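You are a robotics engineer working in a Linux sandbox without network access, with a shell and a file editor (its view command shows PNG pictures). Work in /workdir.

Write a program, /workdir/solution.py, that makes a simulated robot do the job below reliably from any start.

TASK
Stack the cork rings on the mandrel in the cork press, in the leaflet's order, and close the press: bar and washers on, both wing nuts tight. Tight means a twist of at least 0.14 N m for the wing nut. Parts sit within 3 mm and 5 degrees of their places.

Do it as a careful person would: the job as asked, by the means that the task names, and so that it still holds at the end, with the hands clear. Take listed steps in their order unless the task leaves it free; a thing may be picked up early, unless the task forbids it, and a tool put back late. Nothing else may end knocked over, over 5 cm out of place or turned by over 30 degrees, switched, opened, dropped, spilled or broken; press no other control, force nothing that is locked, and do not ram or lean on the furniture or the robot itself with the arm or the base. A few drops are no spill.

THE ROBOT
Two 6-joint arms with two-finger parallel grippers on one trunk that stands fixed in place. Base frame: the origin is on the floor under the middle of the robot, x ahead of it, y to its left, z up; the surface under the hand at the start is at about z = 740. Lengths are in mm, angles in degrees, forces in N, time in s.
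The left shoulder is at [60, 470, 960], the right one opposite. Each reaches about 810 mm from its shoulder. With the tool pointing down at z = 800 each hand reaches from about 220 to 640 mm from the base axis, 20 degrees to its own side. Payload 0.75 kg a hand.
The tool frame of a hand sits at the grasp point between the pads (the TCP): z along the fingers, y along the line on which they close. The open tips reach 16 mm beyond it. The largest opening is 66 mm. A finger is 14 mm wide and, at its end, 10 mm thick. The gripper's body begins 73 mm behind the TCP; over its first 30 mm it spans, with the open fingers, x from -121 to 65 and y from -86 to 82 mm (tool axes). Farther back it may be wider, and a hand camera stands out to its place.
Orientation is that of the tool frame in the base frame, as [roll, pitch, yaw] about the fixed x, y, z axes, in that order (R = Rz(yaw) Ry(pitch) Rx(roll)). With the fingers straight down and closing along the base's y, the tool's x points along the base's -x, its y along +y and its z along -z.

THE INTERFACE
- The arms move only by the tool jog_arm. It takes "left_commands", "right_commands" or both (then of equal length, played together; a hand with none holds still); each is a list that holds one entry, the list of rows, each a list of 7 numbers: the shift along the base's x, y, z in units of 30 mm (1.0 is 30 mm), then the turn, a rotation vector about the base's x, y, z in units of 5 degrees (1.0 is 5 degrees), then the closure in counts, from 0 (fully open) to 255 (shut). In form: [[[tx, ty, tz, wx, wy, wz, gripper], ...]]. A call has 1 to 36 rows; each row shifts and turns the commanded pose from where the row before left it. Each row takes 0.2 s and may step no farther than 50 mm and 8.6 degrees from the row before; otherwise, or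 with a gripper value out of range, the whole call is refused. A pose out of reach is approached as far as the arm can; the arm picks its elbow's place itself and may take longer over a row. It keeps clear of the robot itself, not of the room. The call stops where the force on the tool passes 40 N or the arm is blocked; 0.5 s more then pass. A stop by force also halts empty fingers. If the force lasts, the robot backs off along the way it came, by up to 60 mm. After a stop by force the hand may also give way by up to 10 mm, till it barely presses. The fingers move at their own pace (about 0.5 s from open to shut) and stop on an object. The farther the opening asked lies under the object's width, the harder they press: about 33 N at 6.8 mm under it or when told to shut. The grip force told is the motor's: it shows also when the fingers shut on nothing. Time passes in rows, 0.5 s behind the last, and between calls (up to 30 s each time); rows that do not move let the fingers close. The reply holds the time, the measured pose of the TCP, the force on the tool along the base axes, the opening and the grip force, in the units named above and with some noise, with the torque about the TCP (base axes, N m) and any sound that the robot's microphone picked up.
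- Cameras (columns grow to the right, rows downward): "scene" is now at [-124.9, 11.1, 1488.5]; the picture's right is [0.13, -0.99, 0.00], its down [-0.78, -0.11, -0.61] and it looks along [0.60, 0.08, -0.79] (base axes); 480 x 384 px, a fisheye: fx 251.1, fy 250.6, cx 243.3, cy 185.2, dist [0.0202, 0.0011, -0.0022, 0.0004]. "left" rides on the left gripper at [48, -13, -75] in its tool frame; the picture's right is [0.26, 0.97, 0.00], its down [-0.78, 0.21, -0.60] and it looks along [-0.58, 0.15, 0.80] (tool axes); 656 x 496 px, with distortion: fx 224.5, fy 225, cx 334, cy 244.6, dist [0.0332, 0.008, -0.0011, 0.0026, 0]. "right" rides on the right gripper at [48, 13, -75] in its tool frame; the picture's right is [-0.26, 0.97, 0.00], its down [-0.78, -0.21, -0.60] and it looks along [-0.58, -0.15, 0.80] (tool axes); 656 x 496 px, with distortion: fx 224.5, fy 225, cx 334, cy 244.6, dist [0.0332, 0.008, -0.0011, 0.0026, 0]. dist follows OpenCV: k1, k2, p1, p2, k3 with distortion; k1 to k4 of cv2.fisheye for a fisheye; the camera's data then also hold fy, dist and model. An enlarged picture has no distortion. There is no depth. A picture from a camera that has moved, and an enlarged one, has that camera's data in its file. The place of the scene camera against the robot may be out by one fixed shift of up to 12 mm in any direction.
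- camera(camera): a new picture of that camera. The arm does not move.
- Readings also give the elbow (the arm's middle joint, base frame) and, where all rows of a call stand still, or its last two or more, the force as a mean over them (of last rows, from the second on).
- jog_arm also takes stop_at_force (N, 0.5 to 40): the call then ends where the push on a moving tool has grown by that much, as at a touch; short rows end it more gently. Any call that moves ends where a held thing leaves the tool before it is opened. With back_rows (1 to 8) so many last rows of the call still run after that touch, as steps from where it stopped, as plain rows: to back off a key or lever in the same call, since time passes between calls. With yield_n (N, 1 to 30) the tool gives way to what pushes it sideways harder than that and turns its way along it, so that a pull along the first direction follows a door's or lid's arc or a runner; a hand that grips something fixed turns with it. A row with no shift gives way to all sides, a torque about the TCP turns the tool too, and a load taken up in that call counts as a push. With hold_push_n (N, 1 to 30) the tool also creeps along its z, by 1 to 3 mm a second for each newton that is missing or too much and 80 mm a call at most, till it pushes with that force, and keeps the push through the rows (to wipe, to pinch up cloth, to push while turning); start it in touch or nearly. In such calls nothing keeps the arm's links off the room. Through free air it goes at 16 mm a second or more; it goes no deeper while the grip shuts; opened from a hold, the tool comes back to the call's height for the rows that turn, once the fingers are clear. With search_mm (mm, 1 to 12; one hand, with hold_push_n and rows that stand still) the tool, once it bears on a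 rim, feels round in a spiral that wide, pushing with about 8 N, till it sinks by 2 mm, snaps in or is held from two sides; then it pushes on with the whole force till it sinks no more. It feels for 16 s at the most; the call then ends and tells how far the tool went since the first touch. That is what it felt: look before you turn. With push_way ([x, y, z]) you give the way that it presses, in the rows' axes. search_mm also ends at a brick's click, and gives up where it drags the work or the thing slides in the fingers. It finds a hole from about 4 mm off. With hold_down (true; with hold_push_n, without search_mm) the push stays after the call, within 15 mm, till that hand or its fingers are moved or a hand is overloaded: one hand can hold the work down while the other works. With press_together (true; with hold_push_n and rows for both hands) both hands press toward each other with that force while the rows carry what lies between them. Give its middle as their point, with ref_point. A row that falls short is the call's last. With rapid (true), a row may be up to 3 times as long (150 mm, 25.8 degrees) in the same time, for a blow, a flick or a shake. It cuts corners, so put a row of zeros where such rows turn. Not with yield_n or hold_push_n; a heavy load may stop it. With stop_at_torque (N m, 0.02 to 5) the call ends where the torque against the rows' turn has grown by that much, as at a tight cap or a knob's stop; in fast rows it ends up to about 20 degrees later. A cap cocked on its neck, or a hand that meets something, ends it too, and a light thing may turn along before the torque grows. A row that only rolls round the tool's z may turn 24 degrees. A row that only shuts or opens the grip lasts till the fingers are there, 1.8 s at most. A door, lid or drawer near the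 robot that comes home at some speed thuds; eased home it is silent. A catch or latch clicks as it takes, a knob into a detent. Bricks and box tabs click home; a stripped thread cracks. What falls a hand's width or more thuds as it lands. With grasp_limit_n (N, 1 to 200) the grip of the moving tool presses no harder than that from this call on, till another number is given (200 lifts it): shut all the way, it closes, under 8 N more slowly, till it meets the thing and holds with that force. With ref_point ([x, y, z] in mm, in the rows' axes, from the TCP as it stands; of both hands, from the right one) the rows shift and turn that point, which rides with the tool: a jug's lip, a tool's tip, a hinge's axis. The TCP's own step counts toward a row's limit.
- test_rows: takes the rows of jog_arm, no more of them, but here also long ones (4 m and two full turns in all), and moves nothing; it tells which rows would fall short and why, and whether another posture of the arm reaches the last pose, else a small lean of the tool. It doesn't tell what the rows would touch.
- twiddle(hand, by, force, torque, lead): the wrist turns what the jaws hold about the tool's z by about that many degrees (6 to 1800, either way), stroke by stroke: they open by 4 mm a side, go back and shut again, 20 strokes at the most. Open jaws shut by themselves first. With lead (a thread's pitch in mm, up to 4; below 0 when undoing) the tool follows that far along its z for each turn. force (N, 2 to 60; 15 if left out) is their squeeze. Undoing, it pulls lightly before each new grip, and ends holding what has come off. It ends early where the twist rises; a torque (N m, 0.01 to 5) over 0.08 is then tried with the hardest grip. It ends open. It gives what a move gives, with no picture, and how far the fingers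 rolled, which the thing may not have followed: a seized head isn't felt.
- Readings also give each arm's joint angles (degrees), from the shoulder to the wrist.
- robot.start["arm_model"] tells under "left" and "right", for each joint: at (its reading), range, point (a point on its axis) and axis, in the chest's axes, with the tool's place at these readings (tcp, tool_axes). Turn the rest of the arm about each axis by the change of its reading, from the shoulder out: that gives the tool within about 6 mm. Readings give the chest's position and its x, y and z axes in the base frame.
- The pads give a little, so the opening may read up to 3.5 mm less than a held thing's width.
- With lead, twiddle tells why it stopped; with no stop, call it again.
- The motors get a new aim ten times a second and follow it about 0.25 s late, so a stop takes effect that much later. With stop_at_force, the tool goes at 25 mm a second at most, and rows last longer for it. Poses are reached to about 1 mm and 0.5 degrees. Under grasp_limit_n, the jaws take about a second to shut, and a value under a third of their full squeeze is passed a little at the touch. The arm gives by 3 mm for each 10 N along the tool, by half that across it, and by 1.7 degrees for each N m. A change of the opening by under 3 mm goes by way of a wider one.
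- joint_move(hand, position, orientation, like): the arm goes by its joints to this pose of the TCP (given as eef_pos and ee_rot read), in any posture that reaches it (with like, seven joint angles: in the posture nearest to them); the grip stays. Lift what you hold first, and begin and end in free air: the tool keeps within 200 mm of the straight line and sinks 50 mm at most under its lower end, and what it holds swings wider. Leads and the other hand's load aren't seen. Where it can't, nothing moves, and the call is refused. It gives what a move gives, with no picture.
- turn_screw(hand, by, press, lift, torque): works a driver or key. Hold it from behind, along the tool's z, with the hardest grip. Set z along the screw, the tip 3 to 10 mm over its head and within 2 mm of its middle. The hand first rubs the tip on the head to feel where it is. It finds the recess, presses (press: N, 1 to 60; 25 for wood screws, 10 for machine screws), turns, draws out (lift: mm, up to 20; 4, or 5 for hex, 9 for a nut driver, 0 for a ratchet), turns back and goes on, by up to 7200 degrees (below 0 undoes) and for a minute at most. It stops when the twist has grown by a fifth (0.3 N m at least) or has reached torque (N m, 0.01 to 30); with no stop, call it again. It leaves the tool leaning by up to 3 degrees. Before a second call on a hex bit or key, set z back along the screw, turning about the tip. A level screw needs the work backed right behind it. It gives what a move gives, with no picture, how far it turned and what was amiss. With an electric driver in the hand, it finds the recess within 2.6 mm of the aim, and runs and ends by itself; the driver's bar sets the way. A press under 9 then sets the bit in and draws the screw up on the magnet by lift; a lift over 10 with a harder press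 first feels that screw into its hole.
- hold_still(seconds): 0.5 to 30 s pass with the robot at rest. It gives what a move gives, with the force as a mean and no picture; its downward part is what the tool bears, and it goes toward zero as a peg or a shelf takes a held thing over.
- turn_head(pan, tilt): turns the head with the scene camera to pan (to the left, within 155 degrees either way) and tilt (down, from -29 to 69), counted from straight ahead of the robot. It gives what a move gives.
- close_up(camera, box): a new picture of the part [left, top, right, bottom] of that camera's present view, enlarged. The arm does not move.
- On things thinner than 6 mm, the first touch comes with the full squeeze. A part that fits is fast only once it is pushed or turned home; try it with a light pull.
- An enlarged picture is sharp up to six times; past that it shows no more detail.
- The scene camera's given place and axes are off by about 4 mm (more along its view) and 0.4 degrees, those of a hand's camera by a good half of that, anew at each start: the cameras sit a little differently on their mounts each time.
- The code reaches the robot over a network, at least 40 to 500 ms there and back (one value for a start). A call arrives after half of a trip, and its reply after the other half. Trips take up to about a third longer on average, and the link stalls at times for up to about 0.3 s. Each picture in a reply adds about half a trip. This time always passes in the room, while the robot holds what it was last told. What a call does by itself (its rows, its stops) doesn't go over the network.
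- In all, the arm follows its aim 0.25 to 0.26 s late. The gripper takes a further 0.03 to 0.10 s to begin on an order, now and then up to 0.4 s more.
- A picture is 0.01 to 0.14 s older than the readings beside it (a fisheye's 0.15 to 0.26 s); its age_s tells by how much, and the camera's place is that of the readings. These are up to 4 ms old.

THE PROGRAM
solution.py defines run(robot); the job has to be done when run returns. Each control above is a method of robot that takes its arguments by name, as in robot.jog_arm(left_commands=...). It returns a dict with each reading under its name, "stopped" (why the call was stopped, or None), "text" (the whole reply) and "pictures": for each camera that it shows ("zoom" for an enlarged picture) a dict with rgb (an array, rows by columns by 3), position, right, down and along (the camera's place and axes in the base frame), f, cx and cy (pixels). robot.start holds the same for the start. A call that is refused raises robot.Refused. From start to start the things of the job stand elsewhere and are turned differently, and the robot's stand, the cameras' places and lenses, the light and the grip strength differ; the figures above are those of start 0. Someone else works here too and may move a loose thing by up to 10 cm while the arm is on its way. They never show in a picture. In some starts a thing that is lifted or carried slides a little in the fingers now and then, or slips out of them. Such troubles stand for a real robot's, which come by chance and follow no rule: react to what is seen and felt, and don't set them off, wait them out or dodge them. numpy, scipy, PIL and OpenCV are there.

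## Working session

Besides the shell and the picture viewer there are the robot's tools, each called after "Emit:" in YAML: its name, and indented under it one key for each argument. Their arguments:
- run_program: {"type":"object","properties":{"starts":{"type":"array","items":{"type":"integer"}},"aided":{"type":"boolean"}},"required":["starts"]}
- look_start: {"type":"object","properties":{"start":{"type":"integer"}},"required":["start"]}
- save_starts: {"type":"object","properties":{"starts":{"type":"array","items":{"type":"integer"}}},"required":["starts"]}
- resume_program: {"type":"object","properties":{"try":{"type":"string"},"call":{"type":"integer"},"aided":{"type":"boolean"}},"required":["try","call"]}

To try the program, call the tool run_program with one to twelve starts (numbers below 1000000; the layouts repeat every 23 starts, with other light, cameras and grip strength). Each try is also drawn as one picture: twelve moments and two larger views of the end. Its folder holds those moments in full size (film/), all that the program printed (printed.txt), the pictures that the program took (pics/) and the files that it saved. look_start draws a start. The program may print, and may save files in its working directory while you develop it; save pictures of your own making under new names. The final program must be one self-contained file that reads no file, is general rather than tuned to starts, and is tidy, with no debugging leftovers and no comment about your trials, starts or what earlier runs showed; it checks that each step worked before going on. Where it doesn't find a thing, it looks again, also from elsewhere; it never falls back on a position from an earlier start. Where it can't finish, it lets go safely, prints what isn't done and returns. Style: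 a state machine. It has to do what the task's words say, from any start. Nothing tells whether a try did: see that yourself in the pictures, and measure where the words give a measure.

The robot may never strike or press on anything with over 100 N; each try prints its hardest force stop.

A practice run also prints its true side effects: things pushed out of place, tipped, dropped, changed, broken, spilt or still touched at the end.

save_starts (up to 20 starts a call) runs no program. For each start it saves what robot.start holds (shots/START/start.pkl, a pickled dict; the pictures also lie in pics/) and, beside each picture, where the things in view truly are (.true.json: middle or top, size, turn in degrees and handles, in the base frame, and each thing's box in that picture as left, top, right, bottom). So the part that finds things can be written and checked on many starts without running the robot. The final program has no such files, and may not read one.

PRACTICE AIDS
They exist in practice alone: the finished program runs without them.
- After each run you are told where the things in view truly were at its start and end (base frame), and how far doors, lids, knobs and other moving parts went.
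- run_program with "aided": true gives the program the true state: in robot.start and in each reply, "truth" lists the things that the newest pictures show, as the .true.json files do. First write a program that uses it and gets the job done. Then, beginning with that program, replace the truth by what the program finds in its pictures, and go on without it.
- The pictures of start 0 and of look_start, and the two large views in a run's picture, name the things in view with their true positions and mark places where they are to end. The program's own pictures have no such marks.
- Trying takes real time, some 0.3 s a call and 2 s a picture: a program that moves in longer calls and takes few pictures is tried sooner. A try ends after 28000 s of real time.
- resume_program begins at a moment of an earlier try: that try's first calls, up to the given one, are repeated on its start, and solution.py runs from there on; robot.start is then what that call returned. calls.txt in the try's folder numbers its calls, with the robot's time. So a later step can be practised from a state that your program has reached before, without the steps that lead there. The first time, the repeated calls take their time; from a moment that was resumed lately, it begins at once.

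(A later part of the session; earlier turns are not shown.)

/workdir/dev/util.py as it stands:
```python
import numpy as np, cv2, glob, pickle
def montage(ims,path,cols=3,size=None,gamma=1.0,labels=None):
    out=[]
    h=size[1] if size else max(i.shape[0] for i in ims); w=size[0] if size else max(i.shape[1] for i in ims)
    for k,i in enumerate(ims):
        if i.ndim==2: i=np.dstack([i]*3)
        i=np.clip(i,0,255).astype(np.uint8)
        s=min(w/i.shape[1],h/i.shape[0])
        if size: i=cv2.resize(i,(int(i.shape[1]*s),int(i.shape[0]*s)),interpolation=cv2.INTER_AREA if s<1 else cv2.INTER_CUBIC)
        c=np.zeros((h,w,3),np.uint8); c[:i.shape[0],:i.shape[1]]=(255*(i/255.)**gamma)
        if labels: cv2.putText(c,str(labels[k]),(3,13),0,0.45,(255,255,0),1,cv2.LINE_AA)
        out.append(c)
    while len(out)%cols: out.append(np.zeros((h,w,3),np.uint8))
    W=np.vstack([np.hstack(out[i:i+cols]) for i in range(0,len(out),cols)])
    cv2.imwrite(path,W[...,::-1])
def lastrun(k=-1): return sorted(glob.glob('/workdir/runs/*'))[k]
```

```bash
cd /workdir; cat src/h_hand.py
```

```text
# ---------------------------------------------------------------------------------------------
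# Close work, guided by the hand's own camera.
# ---------------------------------------------------------------------------------------------

PAD = np.array([3.5, 0, 14.0])   # the middle between the fingertips
HOVER = 18
EXTENT = {"mandrel": 22, "bar": 85, "nut": 22, "washer": 15, **dict.fromkeys(RINGS, 20)}
SURE = {**dict.fromkeys(EXTENT, 0.42), "nut": 0.33}   # the score from which a close-up counts as showing a part


def underside(thing):
    return apply(thing.pose, -HEIGHT[thing.kind] / 2 * UP)


def sight(arm, part, reach, solids):
    """What a close-up shows of a part that is expected within reach mm."""
    if part.kind == "mandrel" and part.tilt < 20:
        view = arm.look([part.place - 65 * UP], EXTENT[part.kind] + reach)
        found = best_match(view, "stand", [frame(part.place)], reach, [4, 4, 1, 0.2, 0.2, 0], ())[1]
    else:
        view = arm.look([part.place], EXTENT[part.kind] + reach)
        found = best_match(view, part.kind, [part.pose], reach, [4, 4, 2, 3, 3, 6], solids)[1]
        if found.score < SURE[part.kind] + 0.15 and part.kind not in ("bar", "mandrel"):
            other = recognise(view, part.kind, part.place, reach + 4, solids)
            found = other if other.score > found.score + 0.05 else found
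    pose = found.pose
    if part.kind not in ("bar", "nut"):
        pose = frame(found.place, swing(part.pose[:3, 2], found.pose[:3, 2]) @ part.pose[:3, :3])
    log('sight', part.kind, found.score, difference(pose, part.pose), found.place, found.tilt)
    shot(view, [found], 'sight')
    return Thing(part.kind, pose, found.score)


def inspect(arm, view):
    """Refit the part in the fingers to a picture from the hand."""
    held, blinds = arm.held, fingers(arm.pose, arm.opening, False)
    view.blinds, pad = blinds, arm.pose @ frame(PAD)

    def turned(x):
        return pad @ nudged(np.eye(4), x) @ inverse(pad) @ held.pose

    if held.kind == "mandrel":
        def place(x):
            return [turned(np.r_[0, x[1], 0, x[2:], 0]) @ frame((x[0] + slid) * UP)]

        best = Thing(held.kind, held.pose, -1)
        for slid in (0, -3, 3, -6, -9, 6, -12, -15):
            fit = snap([(view, held.shape)], place, [2, 0.4, 1, 0.3], (14, 9, 6, 4, 3, 2))
            best = max(best, Thing(held.kind, place(fit.x)[0], fit.score), key=lambda thing: thing.score)
            if best.score > 0.8:
                break
    else:
        sigma = [2, 2, 2, 4, 4, 3]
        best = best_match(view, held.kind, [held.pose], 4, sigma, ())[1]
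        if best.score < 0.55:
            guesses = [turned([0, 0, 0, 0, pivot, 0]) for pivot in range(-48, 49, 8)]
            best = max(best, best_match(view, held.kind, guesses, 8, sigma, ())[1], key=lambda thing: thing.score)
    log('inspect', best.score, difference(inverse(arm.pose) @ best.pose, arm.load.pose), arm.opening)
    if best.score > 0.3:
        arm.load = Thing(held.kind, inverse(arm.pose) @ best.pose, best.score)
    view.blinds = blinds + arm.held.solids
    return best.score > 0.3


def find_mouth(view, kind, expected):
    """The hole, or the top of the rod or stud, that a part of this kind has to meet."""
    if kind == "mandrel":
        shape, reach, sigma = SHAPES["hole"], 3, [0.3, 0.3, 0.3, 0, 0, 0]
    elif kind in RINGS:
        shape, reach, sigma = SHAPES["rod top"], 7, [2, 2, 0.05, 1, 1, 0]
    else:
        shape, reach, sigma = SHAPES["stud top"], 2, [1, 1, 0.05, 0.1, 0.1, 0]
    pose = frame(view.hit(view.project(slide(view, shape, frame(expected), reach)[1][:3, 3]), expected[2]))
    fit, pose = fit_pose([view], shape, pose, sigma, (6, 4, 3, 2))
    log('mouth', fit.score, fit.count, pose[:3, 3] - expected)
    return pose[:3, 3] if fit.score > 0.3 and span(pose[:3, 3], expected) < 8 else expected


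def enter(arm, mouth, axes, depth, push):
    """Ease the held part's underside down through the mouth by depth mm; tells whether it went in."""
    foot, stalled = underside(arm.load), 0
    arc = arm.fall(foot) / -arm.fall(foot)[2]
    arm.glide(frame(mouth - 7 * arc + HEIGHT[arm.load.kind] / 2 * UP, axes) @ inverse(arm.load.pose), 6)
    log('  near', underside(arm.held) - mouth, arm.bearing)
    for step in range(12):
        offset = underside(arm.held) - mouth
        height, miss = offset[2], np.linalg.norm(offset + offset[2] * arc)
        if height < -depth or not arm.holding or arm.stopped or stalled > 18 or arm.bearing > (push if stalled else 8):
            break
        if height < -1.5:
            aim = (height - 6) * UP
        elif height > 5.5 or height > 2 and miss > 0.8 and step < 4:
            aim = -3 * arc
        else:
            aim = (4 - min(height, 0)) * arc
        arm.sink(np.r_[aim - offset, rotvec(axes @ arm.held.pose[:3, :3].T)], foot)
        reached = (underside(arm.held) - mouth)[2]
        stalled = max(stalled + reached - aim[2] - (height - reached), 0) if reached < 2 else 0
        log('  sink', aim[2], '->', underside(arm.held) - mouth, 'miss', (underside(arm.held) - mouth + reached * arc)[:2], arm.bearing, stalled)
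    return arm.holding and (underside(arm.held) - mouth)[2] < -depth


def learn_from_touch(arm, mouth):
    """The mandrel's foot rests beside its hole, so a picture tells just where it is in the hand."""
    view = arm.look([mouth], 22)
    if inspect(arm, view):
        foot = view.hit(view.project(underside(arm.held)), mouth[2])
        log('touch', foot - underside(arm.held), foot - mouth)
        shot(view, [arm.held], 'touch')
        if 1.2 < span(foot, mouth) < 15:
            foot, old, axis = apply(inverse(arm.pose), foot), underside(arm.load), arm.load.pose[:3, 2]
            new = unit(old + axis * ((PAD - old) @ axis) - foot)
            arm.load = Thing("mandrel", frame(foot + HEIGHT["mandrel"] / 2 * new,
                                              swing(axis, new) @ arm.load.pose[:3, :3]))


def start_thread(arm):
    """Turn the held nut a little on its stud; tells whether it then withstands a light pull."""
    foot = underside(arm.load)
    for _ in range(3):
        arm.sink(np.array([0, 0, -1.0, 0, 0, -11]), foot)
    height = underside(arm.held)[2]
    lift = np.eye(6)[1] * (arm.slack[1] + 2.4)
    arm.follow([arm.q - share * lift + np.eye(6)[1] * arm.slack[1] for share in (0.5, 1)], touch=True)
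    rise = underside(arm.held)[2] - height
    log('pull', rise, arm.bearing, arm.slack)
    return arm.holding and rise < 4.5


def sight_fitted(arm, part, solids):
    """What a close-up shows of a part in the press; a nut may be turned any way."""
    if part.kind == "nut":
        view = arm.look([part.place], 30)
        guesses = [part.pose @ frame(axes=rot_z(yaw)) for yaw in range(0, 180, 10)]
        found = best_match(view, "nut", guesses, 4, [2, 2, 2, 2, 2, 8], (), 6)[1]
    else:
        view = arm.look([underside(part) + HOLE_DEPTH * (part.kind == "mandrel") * UP], EXTENT[part.kind] + 15)
        found = best_match(view, part.kind, [part.pose], 5, [2, 2, 2, 2, 2, 3], solids)[1]
    log('fitted', part.kind, found.score, found.place - part.place, found.place[2], found.tilt, wrap(heading(found.pose[:3, 0]), 180))
    shot(view, [found], 'fitted')
    return found


# ---------------------------------------------------------------------------------------------
# Turning a wing nut: the half-open fingers stand astride its wings, like a fork, and the wrist rolls.
# ---------------------------------------------------------------------------------------------

FORK_SHUT, FORK_OPEN = 20, 46   # the fingers' openings astride the wings and clear of them
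BACKLASH = 44                   # how far the fork rolls before it meets the wings
STROKE_END = 120                # the wrist's roll at the end of a stroke


def fork_pose(nut, axes, roll=0):
    """The tool's pose with the fingertips on either side of the nut's wings."""
    return frame(nut.place + 2.5 * UP, axes @ rot_z(roll)) @ frame(-TIP * UP)


def plan_fork(arm, nut, obstacles):
    """The best axes for this arm's hand to turn the nut with: (cost, axes)."""
    def crowding(_, axes):
        return max(body_cost(obstacles.body_room(arm.side, fork_pose(nut, axes, roll))) for roll in range(-90, 121, 30))

    stances = [((tilt / 20) ** 2, pointing(heading(nut.place - shoulder(arm.side)), tilt)) for tilt in range(0, 36, 3)]
    return best_posture(arm, [(price, backed(fork_pose(nut, axes), 15), axes) for price, axes in stances], crowding)


def straddle(arm, nut, axes):
    """Set the fork astride the nut's wings; gives the wrist's roll at which it will meet them, or None."""
    def along_wings():
        return arm.q[5] + heading(nut.pose[:3, 0] @ arm.pose[:3, :3])

    def miss():
        return apply(arm.pose, TIP * UP) - apply(fork_pose(nut, axes), TIP * UP)

    wings = wrap(along_wings() + 30, 180) - 30
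    arm.roll(max(wings, -100) - arm.q[5])
    if np.hypot(*miss()[:2]) > 1.8 or abs(miss()[2]) > 2.5:
        arm.settle(fork_pose(nut, axes, heading(arm.pose[:3, 0] @ axes)), TIP * UP, 0.8, 1.2)
        arm.relax()
    log('fork', wings, arm.q, miss(), arm.bearing)
    if np.linalg.norm(miss()) > 5 or arm.stopped or not arm.grip(FORK_SHUT) or arm.opening > FORK_SHUT + 3:
        return None
    return wings + BACKLASH


def wind(arm, contact, most):
    """Roll the fork on from before its contact, step by step, till the twist is that great; gives the twist."""
    arm.roll(contact - 12 - arm.q[5], 12)
    twist = 0
    while arm.q[5] < STROKE_END and twist < most:
        step = 2 if twist > 0.36 else 4 if twist > 0.13 or arm.q[5] < contact + 14 else 12
        if not arm.roll(step, 4):
            break
        twist = -arm.torque @ arm.pose[:3, 2]
        log('  twist', arm.q[5], twist, wrap(solve(arm.side, arm.aim) - arm.q)[5], arm.opening)
    return twist
```

```bash
cd /workdir; head -290 src/i_job.py
```

```text
# ---------------------------------------------------------------------------------------------
# The job, as a state machine.
# ---------------------------------------------------------------------------------------------

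ENTRY = {"mandrel": 7, "bar": 5, "washer": 3.5, "nut": 2, **dict.fromkeys(RINGS, 7)}
IN_PLACE = {"mandrel": 0.35, "bar": 0.5, "washer": 0.45, "nut": 0.35, **dict.fromkeys(RINGS, 0.5)}   # least scores
TIGHT = 0.6     # N m as the wrist reads it, which leaves a wide margin for its friction
PATIENCE = 30   # plans and troubles for one step of the job before giving up


class State(Enum):
    SURVEY = auto()      # find the things with the scene camera
    CALIBRATE = auto()   # learn where each hand truly is
    SEARCH = auto()      # look again for missing parts with the scene camera
    SWEEP = auto()       # look for them from the hands
    CHOOSE = auto()      # plan the next move
    SIGHT = auto()       # go to the part and look at it closely
    DRAG = auto()        # draw it to where it can be taken
    GRASP = auto()       # take it
    LAY = auto()         # lay it down on the table
    HOVER = auto()       # bring it over its rod or hole
    INSERT = auto()      # ease it in
    RELEASE = auto()     # let go of it
    CHECK = auto()       # see that it is in its place
    RECHECK = auto()     # look for it there from elsewhere
    TIGHTEN = auto()     # bring a hand over a wing nut
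    STROKE = auto()      # give the nut half a turn
    VERIFY = auto()      # look the closed press over
    RECOVER = auto()     # get clear after a step went wrong
    FINISH = auto()      # let go and clear the hands
    END = auto()


# Where to go on after a trouble in a state, if not by choosing anew.
RESUME = {State.SURVEY: State.SURVEY, State.CALIBRATE: State.CALIBRATE, State.SEARCH: State.SEARCH,
          State.INSERT: State.RECHECK, State.RELEASE: State.RECHECK, State.CHECK: State.RECHECK,
          State.RECHECK: State.RECHECK, State.TIGHTEN: State.TIGHTEN, State.STROKE: State.TIGHTEN,
          State.VERIFY: State.VERIFY}


class Trouble(Exception):
    """A step didn't work; then is the state in which to go on, if not the usual one."""

    def __init__(self, complaint, then=None):
        super().__init__(complaint)
        self.then = then


def require(condition, complaint, then=None):
    if not condition:
        raise Trouble(complaint, then)


@dataclass
class Winding:
    """How far the work on one wing nut has got."""
    nut: Thing
    seated: float   # the height at which it will bear on its washer
    turned: float = 0
    tight: bool = False

    @property
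    def gap(self):
        return self.nut.place[2] - self.seated


class Job:
    def __init__(self, robot):
        self.robot = robot
        self.arms = [Arm(robot, side) for side in SIDES]
        self.arm = self.arms[0]                      # the one at work
        self.bench = self.vantage = None             # vantage is the scene camera's corrected pose
        self.move = self.part = None                 # the move in hand, and its part as last seen
        self.seat = self.turn = self.mouth = None    # the seat as the hand sees it
        self.misses = self.level = 0                 # failed tries at the seat, and how much higher they felt it
        self.hints, self.dropped = [], False         # where missing parts may be, and whether one has fallen
        self.windings, self.stance = [], None        # the nut in work comes first; the hand's axes over it
        self.complaint = self.resume = None
        self.efforts, self.done = 0, False

    def run(self, state=State.SURVEY):
        while state is not State.END:
            log('STATE', state.name)
            try:
                state = getattr(self, state.name.lower())()
            except (Trouble, self.robot.Refused, np.linalg.LinAlgError, cv2.error) as error:
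                log('TROUBLE', error if isinstance(error, Trouble) else traceback.format_exc())
                self.complaint = error
                if state is not State.RECOVER:
                    self.resume = getattr(error, "then", None) or RESUME.get(state, State.CHOOSE)
                state = State.END if state is State.FINISH else State.RECOVER
            save(self, state)
        print("The press is stacked and closed." if self.done else f"Not done: {self.undone()} ({self.complaint}).")

    def undone(self):
        return ", ".join((*ORDER[len(self.bench.placed) if self.bench else 0:], "tightening the wing nuts"))

    def persevere(self):
        self.efforts += 1
        require(self.efforts <= PATIENCE, self.complaint or "it takes too many moves")

    # Looking ------------------------------------------------------------------------------------

    @staticmethod
    def parking(arm):
        return frame([230, 440 * SIDES[arm.side], 1090], pointing(0, 0))

    def park(self, *arms):
        for arm in arms:
            if arm.off(self.parking(arm)) > 50:
                busy, self.arm = self.arm, arm
                arm.travel(self.parking(arm), self.bench.obstacles())
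                require(arm.off(self.parking(arm)) < 50, "the hand couldn't get clear")
                self.arm = busy

    def go(self, arm, pose):
        """Bring one hand to a pose, with the other out of its way."""
        self.park(*(other for other in self.arms if other is not arm))
        self.arm = arm
        require(arm.travel(pose, self.bench.obstacles()), "the hand couldn't get there")

    def handiest(self, plan):
        """The arm for which a plan comes cheapest, and that plan; the one at work is preferred."""
        options = [(cost + 0.5 * (arm is not self.arm), (arm, way)) for arm in self.arms for cost, way in [plan(arm)]]
        return cheapest(options)[1] or (None, None)

    def look_at(self, point, distance):
        """Bring a hand to where it sees that point; tells whether one could."""
        arm, pose = self.handiest(lambda arm: plan_look(arm, point, distance, self.bench.obstacles()))
        if arm:
            self.go(arm, pose)
            arm.grip(WIDEST)
        return arm is not None

    def register(self, landmarks=None):
        """Correct the hand's calibration by a wide picture: (view, the motion that the picture still asks for)."""
        arm, bench = self.arm, self.bench
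        landmarks = landmarks or [t for t in bench.fixtures + bench.loose
                                  if t.kind in FIXTURES[:3] or t.kind in RINGS and t.tilt < 4]
        view = arm.look()
        log('register', arm.pose[:3, 3])
        motion = arm.calibration.register(view, arm.q, landmarks, solids_of(bench.things))
        log('      ->', arm.pose[:3, 3], motion is not None)
        return view, np.eye(4) if motion is None else motion, motion is not None

    def overview(self):
        """A plan of the table from close-ups of the scene camera."""
        boxes = [[u, v, u + 84, v + 84] for v in (105, 182) for u in range(36, 345, 77)]
        return make_plan([View.of(self.robot.close_up(camera="scene", box=box)["pictures"]["zoom"]) for box in boxes])

    def survey(self):
        for arm in self.arms:
            arm.swing_to(solve(arm.side, self.parking(arm)))
        self.robot.turn_head(pan=(0, 14, -14)[self.efforts % 3], tilt=48)
        survey = Survey(self.overview())
        fixtures = survey.fixtures()
        require(fixtures and fixtures[0].kind == "press" and (len(fixtures) == len(FIXTURES) or self.efforts > 2),
                "the press or its boards weren't found")
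        self.bench = Bench(survey.outline, fixtures, survey.parts(fixtures, ORDER))
        self.vantage, self.hints = survey.plan.pose, survey.doubts
        log('loose', [(t.kind, *np.round(t.place).tolist(), round(t.tilt), round(float(t.score), 2)) for t in self.bench.loose], 'missing', self.bench.missing)
        return State.CALIBRATE

    def calibrate(self):
        x, y, _ = self.bench.press.place
        for arm in self.arms:
            sign, seen = SIDES[arm.side], 0
            for dx, dy, z, azimuth, tilt, roll in ((-170, 170, 1030, 0, 0, 0), (-120, 230, 1010, -55, 20, 10),
                                                   (-190, 60, 1010, 25, 15, -25), (-120, 200, 1000, -20, 40, 0)):
                place = [max(x + dx, 280), sign * np.clip(sign * y + dy, 0, 450), z]
                self.go(arm, frame(place, pointing(sign * azimuth, tilt) @ rot_z(sign * roll)))
                arm.mounted = arm.mounted or arm.find_fingers()
                seen += self.register()[2]
            require(arm.mounted and seen > 1, "a hand's camera recognises too little")
        return State.SWEEP if self.bench.missing else State.CHOOSE

    def search(self):
        bench = self.bench
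        self.park(*self.arms)
        plan = self.overview()
        plan.pose = self.vantage
        survey = Survey(plan)
        bench.fixtures = [survey.revisit(thing, solids_of(bench.things, thing)) for thing in bench.fixtures]
        found = survey.parts(bench.fixtures + bench.placed, ORDER[len(bench.placed):], self.dropped)
        bench.update(found)
        self.hints += survey.doubts
        log('found', [(t.kind, *np.round(t.place).tolist(), round(t.tilt), round(float(t.score), 2)) for t in found], 'missing', bench.missing)
        shot(survey.plan, found + bench.fixtures[:3], 'search')
        return State.SWEEP if bench.missing else State.CHOOSE

    def sweep(self):
        bench, obstacles = self.bench, self.bench.obstacles()
        points = bench.likely_places(self.hints)
        self.hints = []
        while points and bench.missing:
            point = points.pop(0)
            if self.look_at(point, 170):
                self.register()
                view = self.arm.look([point], 130)
                survey = Survey(make_plan([view]), bench.outline, bench.things)
                found = survey.parts(bench.things, bench.missing, self.dropped)
                bench.loose += [part for part in found if not bench.disproved(part)]
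                log('swept', point, [(t.kind, *np.round(t.place).tolist(), round(t.tilt), round(float(t.score), 2)) for t in found])
                shot(view, found, 'sweep')
                points = [point for point in points if not view.shows(point, 25, obstacles.solids)]
        if not bench.candidates:
            self.efforts += PATIENCE // 3
            raise Trouble(f"the {bench.kind} wasn't found", State.SEARCH)
        return State.CHOOSE

    # Fetching -----------------------------------------------------------------------------------

    def choose(self):
        bench = self.bench
        self.persevere()
        if len(bench.placed) == len(ORDER):
            seated = bench.placed[-3].place[2] + (HEIGHT["washer"] + HEIGHT["nut"]) / 2
            self.windings = [Winding(nut, seated) for nut in bench.placed[:-3:-1]]
            return State.TIGHTEN
        if not bench.candidates:
            return State.SEARCH
        self.move, self.misses, self.level = bench.next_move(self.arms, self.arm), 0, 0
        require(self.move, f"there is no way to take the {bench.kind}", State.SEARCH)
        log('MOVE', self.move.arm.side, self.move.part.kind, self.move.part.place, self.move.part.tilt, *((self.move.hold.tilt, self.move.hold.aside, self.move.hold.width, self.move.opening, self.move.skew, 'to', self.move.seat.pose[:3, 3]) if isinstance(self.move, Carry) else ('DRAG', self.move.shift)))
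        return State.SIGHT

    def sight(self):
        bench, move = self.bench, self.move
        arm, expected = move.arm, move.part
        bench.failures[move.key] += 1
        arm.grip(move.opening)
        self.go(arm, approach(expected.kind, move.tool(expected)))
        self.register()
        bench.forget(expected)
        self.part = part = sight(arm, expected, 12, solids_of(bench.things))
        if part.score < SURE[part.kind]:
            bench.phantoms.append(expected)
            bench.failures[move.key] -= 0.7
            self.hints = [expected.place]
            raise Trouble(f"the {part.kind} isn't where it was seen", State.SEARCH)
        noted, change = bench.note(part), difference(part.pose, expected.pose)
        if (np.linalg.norm(change[:3]) > 6 or np.linalg.norm(change[3:]) > 9
                or isinstance(move, Carry) and move.room(noted, bench.obstacles(noted)) < 0):
            bench.failures[move.key] -= 0.7
            raise Trouble(f"the {part.kind} lies otherwise than it seemed")
        return State.GRASP if isinstance(move, Carry) else State.DRAG

    def drag(self):
        arm, bench, move, part = self.arm, self.bench, self.move, self.close_in()
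        tool, point = move.tool(part), move.point
        arm.settle(shifted(tool, 4 * UP), point, 0.7, 1.5)
        for press in (0, 5):
            miss = apply(arm.pose, point) - apply(tool, point)
            if arm.bearing < arm.FREE:
                arm.sink(np.r_[-miss * [miss[2] > 2, miss[2] > 2, miss[2] > 0], 0, 0, 0], point, press)
        miss = apply(arm.pose, point) - apply(tool, point)
        log('hooked', miss, arm.bearing, point, move.aside)
        shot(arm.look([part.place], 40), [part], 'hooked')
        require(np.hypot(*miss[:2]) < 5 and miss[2] < 2.5, f"the fingers didn't come down on the {part.kind}")
        arm.rub(move.end(arm.pose))
        moved = bench.flat(part.kind, apply(arm.pose, point) - move.aside)
        log('dragged', apply(arm.pose, point) - part.place, arm.bearing)
        bench.forget(self.part)
        arm.glide(shifted(arm.pose, 35 * UP))
        arm.grip(FORK_OPEN)
        self.find_again(moved)
        return State.CHOOSE

    def find_again(self, expected):
        """Note where a part has come to lie."""
        part = sight(self.arm, expected, 15, solids_of(self.bench.things))
        self.hints = [expected.place]
        require(part.score > SURE[part.kind], f"the {part.kind} has gone astray", State.SEARCH)
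        self.bench.note(part)

    def close_in(self):
        """Bring the fingers close to the part; gives the part as it is seen from there."""
        arm, part = self.arm, self.part
        require(arm.glide(approach(part.kind, self.move.tool(part), 0.25)), "the hand met something")
        closer = sight(arm, part, 3, solids_of(self.bench.others(part)))
        alike = angle_between(closer.pose[:3, 2], part.pose[:3, 2]) < 8
        return closer if alike and closer.score > SURE[part.kind] else part

    def grasp(self):
        arm, bench, move, part = self.arm, self.bench, self.move, self.close_in()
        tool = move.tool(part)
        if move.grounded:
            arm.settle(shifted(tool, 2 * UP), PAD, 0.8, 2)
            arm.set_down(tool, PAD)
        else:
```

```bash
cd /workdir; tail -n +291 src/i_job.py; cat dev/hooks.py dev/x5.py dev/mk.sh
```

```text
            arm.settle(tool, PAD, 1.2, 1.0)
        miss = difference(arm.pose @ frame(PAD), tool @ frame(PAD))
        log('at part', miss, arm.bearing)
        require(np.hypot(*miss[:2]) < 3.5 and abs(miss[2]) < 3.5 and np.linalg.norm(miss[3:]) < 5 and not arm.stopped,
                f"the fingers didn't get round the {part.kind}")
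        pose = inverse(arm.pose) @ tool @ inverse(move.grip)
        pose[1, 3] = 0
        if move.grounded:
            arm.relax()
        arm.grip(move.hold.width - 1.5)
        arm.grip(0)
        arm.load, arm.width = Thing(part.kind, pose), move.hold.width
        log('gripped', arm.opening, arm.squeeze)
        if arm.holding:
            arm.glide(shifted(arm.pose, (45 if part.kind == "mandrel" else 25) * UP), 6)
        if not arm.holding:
            arm.load = None
            arm.grip(move.opening)
            raise Trouble(f"the {part.kind} wasn't gripped")
        bench.forget(self.part)
        return State.HOVER if move.seat.depth else State.LAY

    def laying(self):
        """The hand's and the part's pose for laying it down: on a free spot or else, but for the mandrel, where it lay."""
        arm, move, obstacles = self.arm, self.move, self.bench.obstacles()
        kind, planned = arm.load.kind, [] if move.seat.depth else [move.seat]
        for spot in planned + self.bench.spots(kind, arm, kind == "mandrel" or move.hold in SHIFTING)[:200]:
            grip = laid(kind, inverse(arm.load.pose), spot)
            turn = plan_place(arm, move.hold, grip, spot, obstacles)[1]
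            if turn is not None:
                self.bench.failures[move.key] -= 0.8 * (spot in planned)
                return spot.at(0, turn) @ grip, spot.at(0, turn)
        require(kind != "mandrel", "there is nowhere to lay the mandrel")
        return move.tool(self.part), self.part.pose

    def lay(self):
        arm, kind = self.arm, self.arm.load.kind
        self.examine()
        tool, pose = self.laying()
        self.go(arm, shifted(tool, 30 * UP))
        self.register()
        arm.glide(shifted(tool, 6 * UP))
        arm.set_down(tool, PAD)
        log('laid', difference(arm.pose, tool), arm.bearing)
        require(arm.holding, f"the {kind} slipped")
        arm.relax()
        self.let_go()
        arm.glide(approach(kind, arm.pose))
        self.find_again(Thing(kind, pose))
        return State.CHOOSE

    def examine(self, *also):
        """Take a close-up of the held part, and of these points too, and learn from it how the part is held."""
        arm = self.arm
        require(arm.holding, f"the {arm.load.kind} slipped")
        view = arm.look([underside(arm.held), *also], EXTENT[arm.load.kind] + 4)
        inspect(arm, view)
        shot(view, [arm.held], 'held')
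        return view

    def let_go(self):
        self.arm.load = None
        self.arm.grip(released(self.arm.width))

    # Fitting ------------------------------------------------------------------------------------

    def hover(self):
        arm, bench, seat = self.arm, self.bench, self.move.seat
        kind, grip = arm.load.kind, inverse(arm.load.pose)
        self.turn = plan_place(arm, self.move.hold, grip, seat, bench.obstacles())[1]
        tilt = heading(-grip[2, [2, 0]])
        if self.turn is None or kind != "mandrel" and not (-15 < tilt < 63 and abs(grip[2, 1]) < 0.3):
            return State.LAY
        pose = seat.at(seat.depth + HOVER, self.turn) @ grip
        self.go(arm, pose @ frame([0, 35 * SIDES[arm.side] * (kind == "bar"), 0]))
        require(arm.holding, f"the {kind} slipped")
        view, motion, _ = self.register([bench.press])
        shot(view, [Thing("press", motion @ bench.press.pose)], 'wide') if kind not in RINGS else 0
        self.seat = seat.moved(motion)
        self.mouth = underside(Thing(kind, self.seat.at(seat.depth + self.level)))
        if kind == "bar":
            inspect(arm, view)
            shot(view, [arm.held], 'held')
        else:
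            self.mouth = find_mouth(self.examine(self.mouth), kind, self.mouth)
        require(angle_between(inverse(arm.load.pose)[:3, 2], grip[:3, 2]) < 10, f"the {kind} has turned in the fingers")
        return State.INSERT

    def insert(self):
        arm, kind, seat = self.arm, self.arm.load.kind, self.seat
        push = min(arm.FREE + 1.5 * self.misses, 8) if kind in RINGS else 8
        entered = enter(arm, self.mouth, seat.at(0, self.turn)[:3, :3], ENTRY[kind], push)
        require(arm.holding, f"the {kind} slipped")
        if kind == "nut":
            require(start_thread(arm), "the nut didn't take the thread")
            return State.RELEASE
        if kind == "mandrel" and not entered:
            learn_from_touch(arm, self.mouth)
        elif kind in RINGS or not entered:
            felt = 0 if entered else underside(arm.held)[2] - self.mouth[2]
            self.level = np.clip(self.level + 0.6 * felt, -2, 2)
            self.examine(self.mouth)
            entered = entered and arm.held.tilt < 14 and span(underside(arm.held), self.mouth) < 7
        require(entered, f"the {kind} didn't go on")
        grip = inverse(arm.load.pose)
        height = descent(arm.side, self.move.hold, grip, self.move.seat, self.turn, self.bench.obstacles())[1]
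        height = seat.depth - ENTRY[kind] - 5 if height is None and kind in RINGS else height or 0
        arm.glide(seat.at(height, self.turn) @ grip, 8, touch=True)
        log('down', height, arm.held.place - seat.pose[:3, 3], arm.bearing)
        for _ in range(3):
            offset = arm.held.place - seat.at(height)[:3, 3]
            high = offset[2] > 1.5 and height == 0 and arm.bearing < arm.PRESSING
            if high or np.hypot(*offset[:2]) > 1.2 and kind in RINGS:
                arm.sink(np.r_[-offset, 0, 0, 0], underside(arm.load), 2 * high)
                log('home', arm.held.place - seat.pose[:3, 3], arm.bearing)
        require(kind != "bar" or offset[2] < 8, "the bar doesn't go down over the mandrel")
        return State.RELEASE

    def release(self):
        arm, kind = self.arm, self.bench.kind
        arm.relax()
        self.let_go()
        self.bench.unsure = [self.fitted(self.move.seat)]
        if kind in RINGS:
            away = shifted(arm.pose, max(self.mouth[2] + 28 - arm.pose[2, 3], 20) * UP)
        else:
            away = backed(arm.pose, 70 if kind == "mandrel" else 35)
        require(arm.glide(away, 12), "the hand met something")
        return State.CHECK

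    def fitted(self, seat):
        """The part in hand as it stands when it is on that seat; a nut has only just taken its thread."""
        return Thing(self.bench.kind, seat.at(seat.depth * (self.bench.kind == "nut"), self.turn))

    def confirm(self, seat):
        """Count the part as placed if the hand sees it on that seat."""
        bench, part = self.bench, self.fitted(seat)
        found = sight_fitted(self.arm, part, solids_of(bench.fixtures + bench.placed))
        if found.score < IN_PLACE[part.kind] or abs(found.place[2] - part.place[2]) > 5:
            return False
        log('PLACED', part.kind, len(bench.placed) + 1, found.score, difference(found.pose, part.pose))
        bench.placed.append(self.fitted(self.move.seat))
        bench.failures.clear()
        bench.unsure, self.efforts, self.dropped = [], 0, False
        return True

    def check(self):
        return State.CHOOSE if self.confirm(self.seat) else State.RECHECK

    def recheck(self):
        bench, seat = self.bench, self.move.seat
        part = self.fitted(seat)
        bench.unsure = [part]
        point = underside(part) + min(HEIGHT[part.kind], 40) * UP
        for distance in (60, 110):
            if self.look_at(point, distance) and self.confirm(seat.moved(self.register([bench.press])[1])):
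                return State.CHOOSE
        bench.unsure, self.hints, self.dropped = [], [part.place], True
        raise Trouble(f"the {part.kind} isn't in its place", State.SEARCH)

    # Closing ------------------------------------------------------------------------------------

    def tighten(self):
        self.persevere()
        nut = self.windings[0].nut
        arm, self.stance = self.handiest(lambda arm: plan_fork(arm, nut, self.bench.obstacles()))
        require(arm, "no hand can turn the nut")
        arm.grip(FORK_OPEN)
        self.go(arm, shifted(fork_pose(nut, self.stance), 35 * UP))
        arm.anchor()
        self.register([self.bench.press])
        return State.STROKE

    def stroke(self):
        arm, (work, other) = self.arm, self.windings
        nut = sight_fitted(arm, work.nut, ())
        if nut.score < 0.3:
            work.tight = False
            self.misses += 1
            self.lose(work.nut) if self.misses > 2 else None
            raise Trouble("the nut isn't seen on its stud")
        work.nut, self.misses = nut, 0
        contact = straddle(arm, nut, self.stance)
        require(contact is not None, "the fingers didn't get astride the nut")
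        if work.gap > 0.2 and work.turned < 1560 and arm.roll(STROKE_END - arm.q[5], stop_at_torque=0.15):
            twist = 0
        else:
            if arm.stopped:
                arm.roll(-25, 8)
                arm.anchor()
            twist = wind(arm, max(contact, arm.q[5] + 20), TIGHT)
        turned = max(arm.q[5] - contact, 0)
        work.turned += turned
        work.tight = twist >= TIGHT
        other.tight = other.tight and turned < 30
        log('STROKE', work.nut.place[1], 'gap', work.gap, 'turned', turned, work.turned, 'twist', twist)
        arm.roll(-12, 6)
        arm.grip(FORK_OPEN)
        require(not arm.stopped and work.turned < 4000, "the nut doesn't get tight")
        if not work.tight and (other.tight or work.gap > 1.2 or work.turned < other.turned + 270):
            return State.STROKE
        arm.glide(shifted(arm.pose, 35 * UP))
        self.windings.reverse()
        return State.VERIFY if work.tight and other.tight else State.TIGHTEN

    def lose(self, nut):
        """A nut has come off its stud, so it is to be found and put on again."""
        bench = self.bench
        bench.placed = bench.placed[:-2] + [max(bench.placed[-2:], key=lambda thing: span(thing.place, nut.place))]
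        self.hints, self.dropped = [nut.place], True
        raise Trouble("a nut has come off its stud", State.SEARCH)

    def verify(self):
        bench = self.bench
        bar = next(part for part in bench.placed if part.kind == "bar")
        require(self.look_at(bar.place, 90), "no hand can look at the bar")
        motion = self.register([bench.press])[1]
        found = sight_fitted(self.arm, Thing("bar", motion @ bar.pose), solids_of(bench.fixtures))
        offset = difference(found.pose, motion @ bar.pose)
        log('VERIFY', found.score, offset, [w.gap for w in self.windings])
        self.done = (found.score > 0.4 and abs(offset[2]) < 4.5 and found.tilt < 5
                     and all(work.gap < 4.5 for work in self.windings))
        self.complaint = "the bar or a nut isn't down in its place"
        return State.FINISH

    # Troubles -----------------------------------------------------------------------------------

    def recover(self):
        arm, slipped = self.arm, self.arm.load and not self.arm.holding
        self.efforts += 1
        if self.efforts > PATIENCE + 4:
            return State.FINISH
        lowest = underside(arm.held) if arm.holding else apply(arm.pose, TIP * UP)
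        if slipped:
            self.hints, self.dropped = [arm.held.place], True
            self.let_go()
        elif self.resume is State.TIGHTEN:
            arm.grip(FORK_OPEN)
        if lowest[2] < 975:
            on_rod = self.mouth is not None and span(lowest, self.mouth) < 30
            arm.glide(shifted(arm.pose, max(25, on_rod and self.mouth[2] + 12 - lowest[2]) * UP), 8)
        if arm.load:
            self.misses += 1
            tries = 10 if arm.load.kind == "mandrel" else 5
            again = self.move.seat.depth and self.misses % tries and self.efforts < PATIENCE
            return State.HOVER if again else State.LAY
        if self.efforts > PATIENCE:
            return State.FINISH
        return State.SEARCH if slipped and self.resume is State.CHOOSE else self.resume

    def finish(self):
        arm = self.arm
        if arm.holding:
            arm.glide(shifted(arm.pose, (TABLE - arm.pose[2, 3]) * UP), 4, stop_at_force=12)
            self.let_go()
            arm.glide(shifted(arm.pose, 50 * UP))
        if self.bench:
            self.park(arm, *self.arms)
        return State.END


# ===== dev hooks =====
import pickle, os, time, resource, glob, traceback
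np.set_printoptions(precision=2, suppress=True, linewidth=220)
T0 = time.time()
class Tap:
    def __init__(self, robot, n=0): self._r, self.n, self.t, self.last = robot, n, 0, None
    def __getattr__(self, name):
        f = getattr(self._r, name)
        if name in ('start', 'Refused'): return f
        def call(**kw):
            if time.time() - T0 > CUR.get('limit', 2700): raise SystemError('time limit')
            self.n += 1; r = f(**kw); self.t = r.get('t', self.t); self.last = r
            extra = {k: v for k, v in r.items() if k not in ('t', 'text', 'pictures', 'truth') and not k.startswith(('left', 'right', 'chest', 'head')) and 'times;' not in k and k != 'taken' and 'so far' not in k and v is not None}
            extra.update({l: '' for l in r['text'].splitlines() if l.split(':')[0] not in r and not l.startswith(('picture', 'Picture'))} if not r.get('pictures') else {})
            if extra: log('   !', name, str(extra)[:300])
            if CUR.get('trace') and name == 'jog_arm':
                s = CUR['trace']; rows = np.array(kw[s + '_commands'][0]) if s + '_commands' in kw else np.zeros((1, 7))
                log('      >', len(rows), rows.sum(0)[:6] * [30, 30, 30, 5, 5, 5], '->', np.array(r[s + '_eef_pos']), np.array(r[s + '_joint angles'])[[0, 1, 3, 4, 5, 6]])
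            return r
        return call
CUR = {}
def log(*a):
    r = CUR.get('robot')
    with open('log.txt', 'a') as f: print(f'[{r.n if r else 0} {r.t if r else 0:.0f}s]', *[round(float(x), 2) if isinstance(x, (float, np.floating)) else x for x in a], file=f)
def save(job, tag):
    if not isinstance(tag, str):
        if tag.name not in ('CHOOSE', 'TIGHTEN', 'SWEEP', 'FINISH'): return
        tag = tag.name
    class P(pickle.Pickler):
        def persistent_id(self, o):
            if o is job.robot: return 'robot'
            if isinstance(o, Trouble): return 'None'
            if isinstance(o, type) and globals().get(o.__name__) is o: return o.__name__
            if isinstance(o, np.ndarray) and o.ndim == 3 and o.dtype == np.uint8: return 'img%d,%d' % o.shape[:2]
    os.makedirs('ck', exist_ok=True)
    with open(f'ck/{job.robot.n:04d}_{tag}.pkl', 'wb') as f: P(f).dump(job)
def load(robot, path):
    path = sorted(glob.glob('/workdir/runs/' + path))[-1]
    c = CUR['robot'] = Tap(robot, int(os.path.basename(path)[:4]))
    class U(pickle.Unpickler):
        def persistent_load(self, k): return c if k == 'robot' else None if k == 'None' else np.zeros((*eval(k[3:]), 3), np.uint8) if k.startswith('img') else globals()[k]
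    job = U(open(path, 'rb')).load()
    for a in job.arms:
        if f'{a.side}_opening' in robot.start: a.read(robot.start)
    return job
def shot(view, things, tag, gamma=0.8):
    im = (255 * (view.rgb / 255.) ** gamma).astype(np.uint8)
    for i, t in enumerate(things):
        if t is None: continue
        for u in view.outline(t.shape, t.pose, solids_of([x for x in things if x is not None], t))[1]: cv2.circle(im, tuple(np.round(u * 8).astype(int)), 6, ((0,255,255),(255,0,255),(0,255,0))[i % 3], -1, cv2.LINE_AA, 3)
    os.makedirs('ov', exist_ok=True); cv2.imwrite(f'ov/{CUR["robot"].n:04d}_{tag.replace(" ", "")}.jpg', im[..., ::-1])
def record(arm, start, postures, lead, touch):
    with open('leads.txt', 'a') as f: print(CUR['robot'].n, SIDES[arm.side], int(touch), *np.round(np.r_[start, postures[-1], arm.q, lead, wrap(solve(arm.side, arm.aim) - arm.q), arm.calibration.weight_torques(arm.q), arm.bearing], 2), file=f)
def run(robot):
    CUR['limit'] = 4200
    robot = CUR['robot'] = Tap(robot); job = Job(robot)
    try: job.run()
    except Exception: log(traceback.format_exc()); print('CRASH')
    log('END', len(job.bench.placed), job.done, 'real', time.time() - T0, 'cpu', time.process_time(), 'mem', resource.getrusage(resource.RUSAGE_SELF).ru_maxrss)
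#!/bin/bash
# usage: mk.sh main.py
cat /workdir/src/[a-y]_*.py "$@" > /workdir/solution.py; python3 -m py_compile /workdir/solution.py && wc -l /workdir/solution.py
```

```bash
cat /tmp/h5.out; cat /workdir/dev/h5.py; cat /workdir/dev/lib.py
```

```text
0 [473.  20.]  ma:r43 re:l49(4.0) ba:l34 wa:r20 wa:NOPART nu:r40(4.6) nu:DRAGr[  -0. -140.](9.1) nu:r40 54s
1 [427.  15.]  ma:r43 ba:r24 wa:r10 wa:r30 nu:r20 nu:r30 52s
2 [476.  24.]  ma:r43 ba:r43 wa:r20 wa:l40(3.3) nu:l20 nu:r20 46s
3 [418. -30.]  ma:r43 re:DRAGl[42. 42.](4.8) ba:r12 wa:r10 wa:r20 nu:r0 nu:r0(3.1)>R nu:l20 105s
4 [527. -35.]  ma:r43 pl:DRAGl[ 0. 50.](6.3) ba:r43 wa:r20 wa:r40(3.6) nu:r20 nu:r15*(5.9)>R nu:l30 45s
from lib import *
from multiprocessing import Pool
import lib
LAST={}
lib.log=lambda *a:LAST.update(c=a[2])
class FakeArm(Arm):
    def __init__(s,side):
        s.side=side; s.calibration=Calibration(side,np.eye(4)); s.load=None; s.opening=40; s.q=solve(side,frame([230, 440 * SIDES[side], 1090], pointing(0, 0)))
def mkb(s):
    W=[Thing(*x) for x in pickle.load(open(f'/tmp/world{s}.pkl','rb'))]
    return Bench(pickle.load(open(f'/tmp/outline{s}.pkl','rb')),[t for t in W if t.kind in FIXTURES],[t for t in W if t.kind not in FIXTURES])
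def one(s):
    b=mkb(s); arms=[FakeArm(k) for k in SIDES]; out=f'{s} {b.press.place[:2].round()} '; t=time.process_time(); busy=None; n=0
    while len(b.placed)<18 and n<30:
        n+=1; m=b.next_move(arms,busy); c=LAST['c']
        if m is None:
            parts=[p for p in b.loose if p.kind==b.kind]
            out+=f' {b.kind[:2]}:'+('NOPART' if not parts else 'NOPICK' if b.servings(arms) else 'NOSEAT'); seat=b.seats()[0]; parts and b.forget(parts[0])
        elif isinstance(m,Drag):
            out+=f' {b.kind[:2]}:DRAG{m.arm.side[0]}{m.shift[:2].round()}({c:.1f})'; b.forget(m.part); b.loose.append(rested(Thing(b.kind,frame(m.part.place+m.shift)),m.part.place+m.shift+UP,solids_of(b.fixtures))); continue
        else:
            g,seat=m,m.seat; busy=g.arm; b.forget(g.part)
            if c>3.5 or not seat.depth or b.kind not in RINGS: out+=f' {b.kind[:2]}:{busy.side[0]}{g.hold.tilt:.0f}'+(f'a{g.hold.aside}' if g.hold.aside else '')+('' if g.hold.firm else '*')+(f'({c:.1f})' if c>3 else '')
            if not seat.depth: out+='>R' if seat.pose[2,2]>.5 else '>L'; b.loose.append(Thing(b.kind,seat.pose)); continue
        b.placed.append(Thing(b.kind,seat.pose))
    return out+f' {time.process_time()-t:.0f}s'
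if __name__=='__main__':
    with Pool(2) as p:
        for t in p.imap(one,[int(a) for a in sys.argv[1:]] or range(23)): print(t,flush=True)
import glob, pickle, sys, time, json
for _f in sorted(glob.glob('/workdir/src/[a-y]_*.py')):
    exec(compile(open(_f).read(), _f, 'exec'), globals())
from util import montage, lastrun
np.set_printoptions(precision=2, suppress=True, linewidth=200)
def overlay(view, pts, box=None, k=2, cols=((0,255,255),(255,0,255),(0,255,0),(255,255,0)), gamma=1.0):
    im = view.rgb
    if box is None: box = (0, 0, im.shape[1], im.shape[0])
    box = [int(b) for b in box]
    M = np.float32([[k,0,-box[0]*k+(k-1)/2],[0,k,-box[1]*k+(k-1)/2]])
    im = cv2.warpAffine(im, M, (int((box[2]-box[0])*k), int((box[3]-box[1])*k)), flags=cv2.INTER_CUBIC)
    im = (255*(np.clip(im,0,255)/255.)**gamma).astype(np.uint8)
    for i, P in enumerate(pts):
        for u in (np.asarray(P).reshape(-1,2)-box[:2])*k+(k-1)/2:
            if np.abs(u).max()<1e4: cv2.circle(im, tuple(np.round(u*8).astype(int)), 6, cols[i%len(cols)], -1, cv2.LINE_AA, 3)
    return im
exec(open('/workdir/dev/hooks.py').read())
class _R: start={}
def ck(path): return load(_R(),path)
def pic(path):
    f=sorted(glob.glob('/workdir/runs/'+path+'*.json'))[-1]; j=json.load(open(f)); j['rgb']=cv2.imread(f[:-4]+'png')[...,::-1]; return View.of(j)
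def log(*a): print(*a)
@cache
def _pics(run):
    calls=[int(l.split()[0]) for l in open(f'/workdir/runs/{run}/calls.txt') if l.split()[-1] in ('camera','close_up')]
    F=sorted((f for f in glob.glob(f'/workdir/runs/{run}/pics/*.json') if not os.path.basename(f).startswith('000')),key=lambda f:int(os.path.basename(f).split('_')[0]))
    return dict(zip(calls[::-1],F[::-1])) if len(calls)>len(F) else dict(zip(calls,F))
def picn(run,n):
    f=_pics(run)[n]; j=json.load(open(f)); j['rgb']=np.ascontiguousarray(cv2.imread(f[:-4]+'png')[...,::-1]); return View.of(j)
```

```bash
cd /workdir/dev; cat ed.py; python3 -c "import pyflakes" 2>&1; python3 -c "import pycodestyle" 2>&1; python3 --version; cat lg.sh l.sh q.sh
```

```text
def sub(path, a, b):
    path='/workdir/src/'+path; s=open(path).read(); assert s.count(a)==1,(path,a,s.count(a))
    open(path,'w').write(s.replace(a,b))
def between(path, a, b, new):
    """replace from the start of a up to (not including) b"""
    path='/workdir/src/'+path; s=open(path).read(); assert s.count(a)==1,(path,a,s.count(a)); i=s.index(a); j=s.index(b,i+1) if b else len(s)
    open(path,'w').write(s[:i]+new+s[j:])
Traceback (most recent call last):
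  File "<string>", line 1, in <module>
    import pyflakes
ModuleNotFoundError: No module named 'pyflakes'
Traceback (most recent call last):
  File "<string>", line 1, in <module>
    import pycodestyle
ModuleNotFoundError: No module named 'pycodestyle'
Python 3.13.15
#!/bin/bash
# usage: lg.sh runprefix  -> brief
for d in /workdir/runs/$1*; do echo "== $d"; grep -E "TROUBLE|Traceback|Error|END |TURNED| ! " $d/log.txt | grep -v "taken.: ..}" | cut -c1-${2:-170} | head -${3:-14}; done
#!/bin/bash
# usage: l.sh run from to [width]
awk -v a=$2 -v b=$3 '{n=substr($1,2)+0; if ($1 !~ /^\[[0-9]+$/) {if (p) print; next}; p=(n>=a && n<=b); if (p) print}' /workdir/runs/$1/log.txt | grep -v "{'stops so far\|{'taken'\|register \|    -> \|STATE " | sed -E 's/ +/ /g; s/\[ /[/g; s/ \]/]/g; s/^\[([0-9]+) [0-9]+s\]/\1/; s/the force on the tool passed.*/FORCE/' | cut -c1-${4:-170}
#!/bin/bash
awk -v a=$2 -v b=$3 '$1>=a && $1<=b {printf "%s %s %s | %s %s %s %s %s %s | want %.1f %.1f %.1f %.1f %.1f %.1f | got %.1f %.1f %.1f %.1f %.1f %.1f | lag %.1f %.1f %.1f %.1f %.1f %.1f| %s\n",$1,$2,$3,$4,$5,$6,$7,$8,$9,$10-$4,$11-$5,$12-$6,$13-$7,$14-$8,$15-$9,$16-$4,$17-$5,$18-$6,$19-$7,$20-$8,$21-$9,$28,$29,$30,$31,$32,$33,$NF}' /workdir/runs/$1/leads.txt
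```

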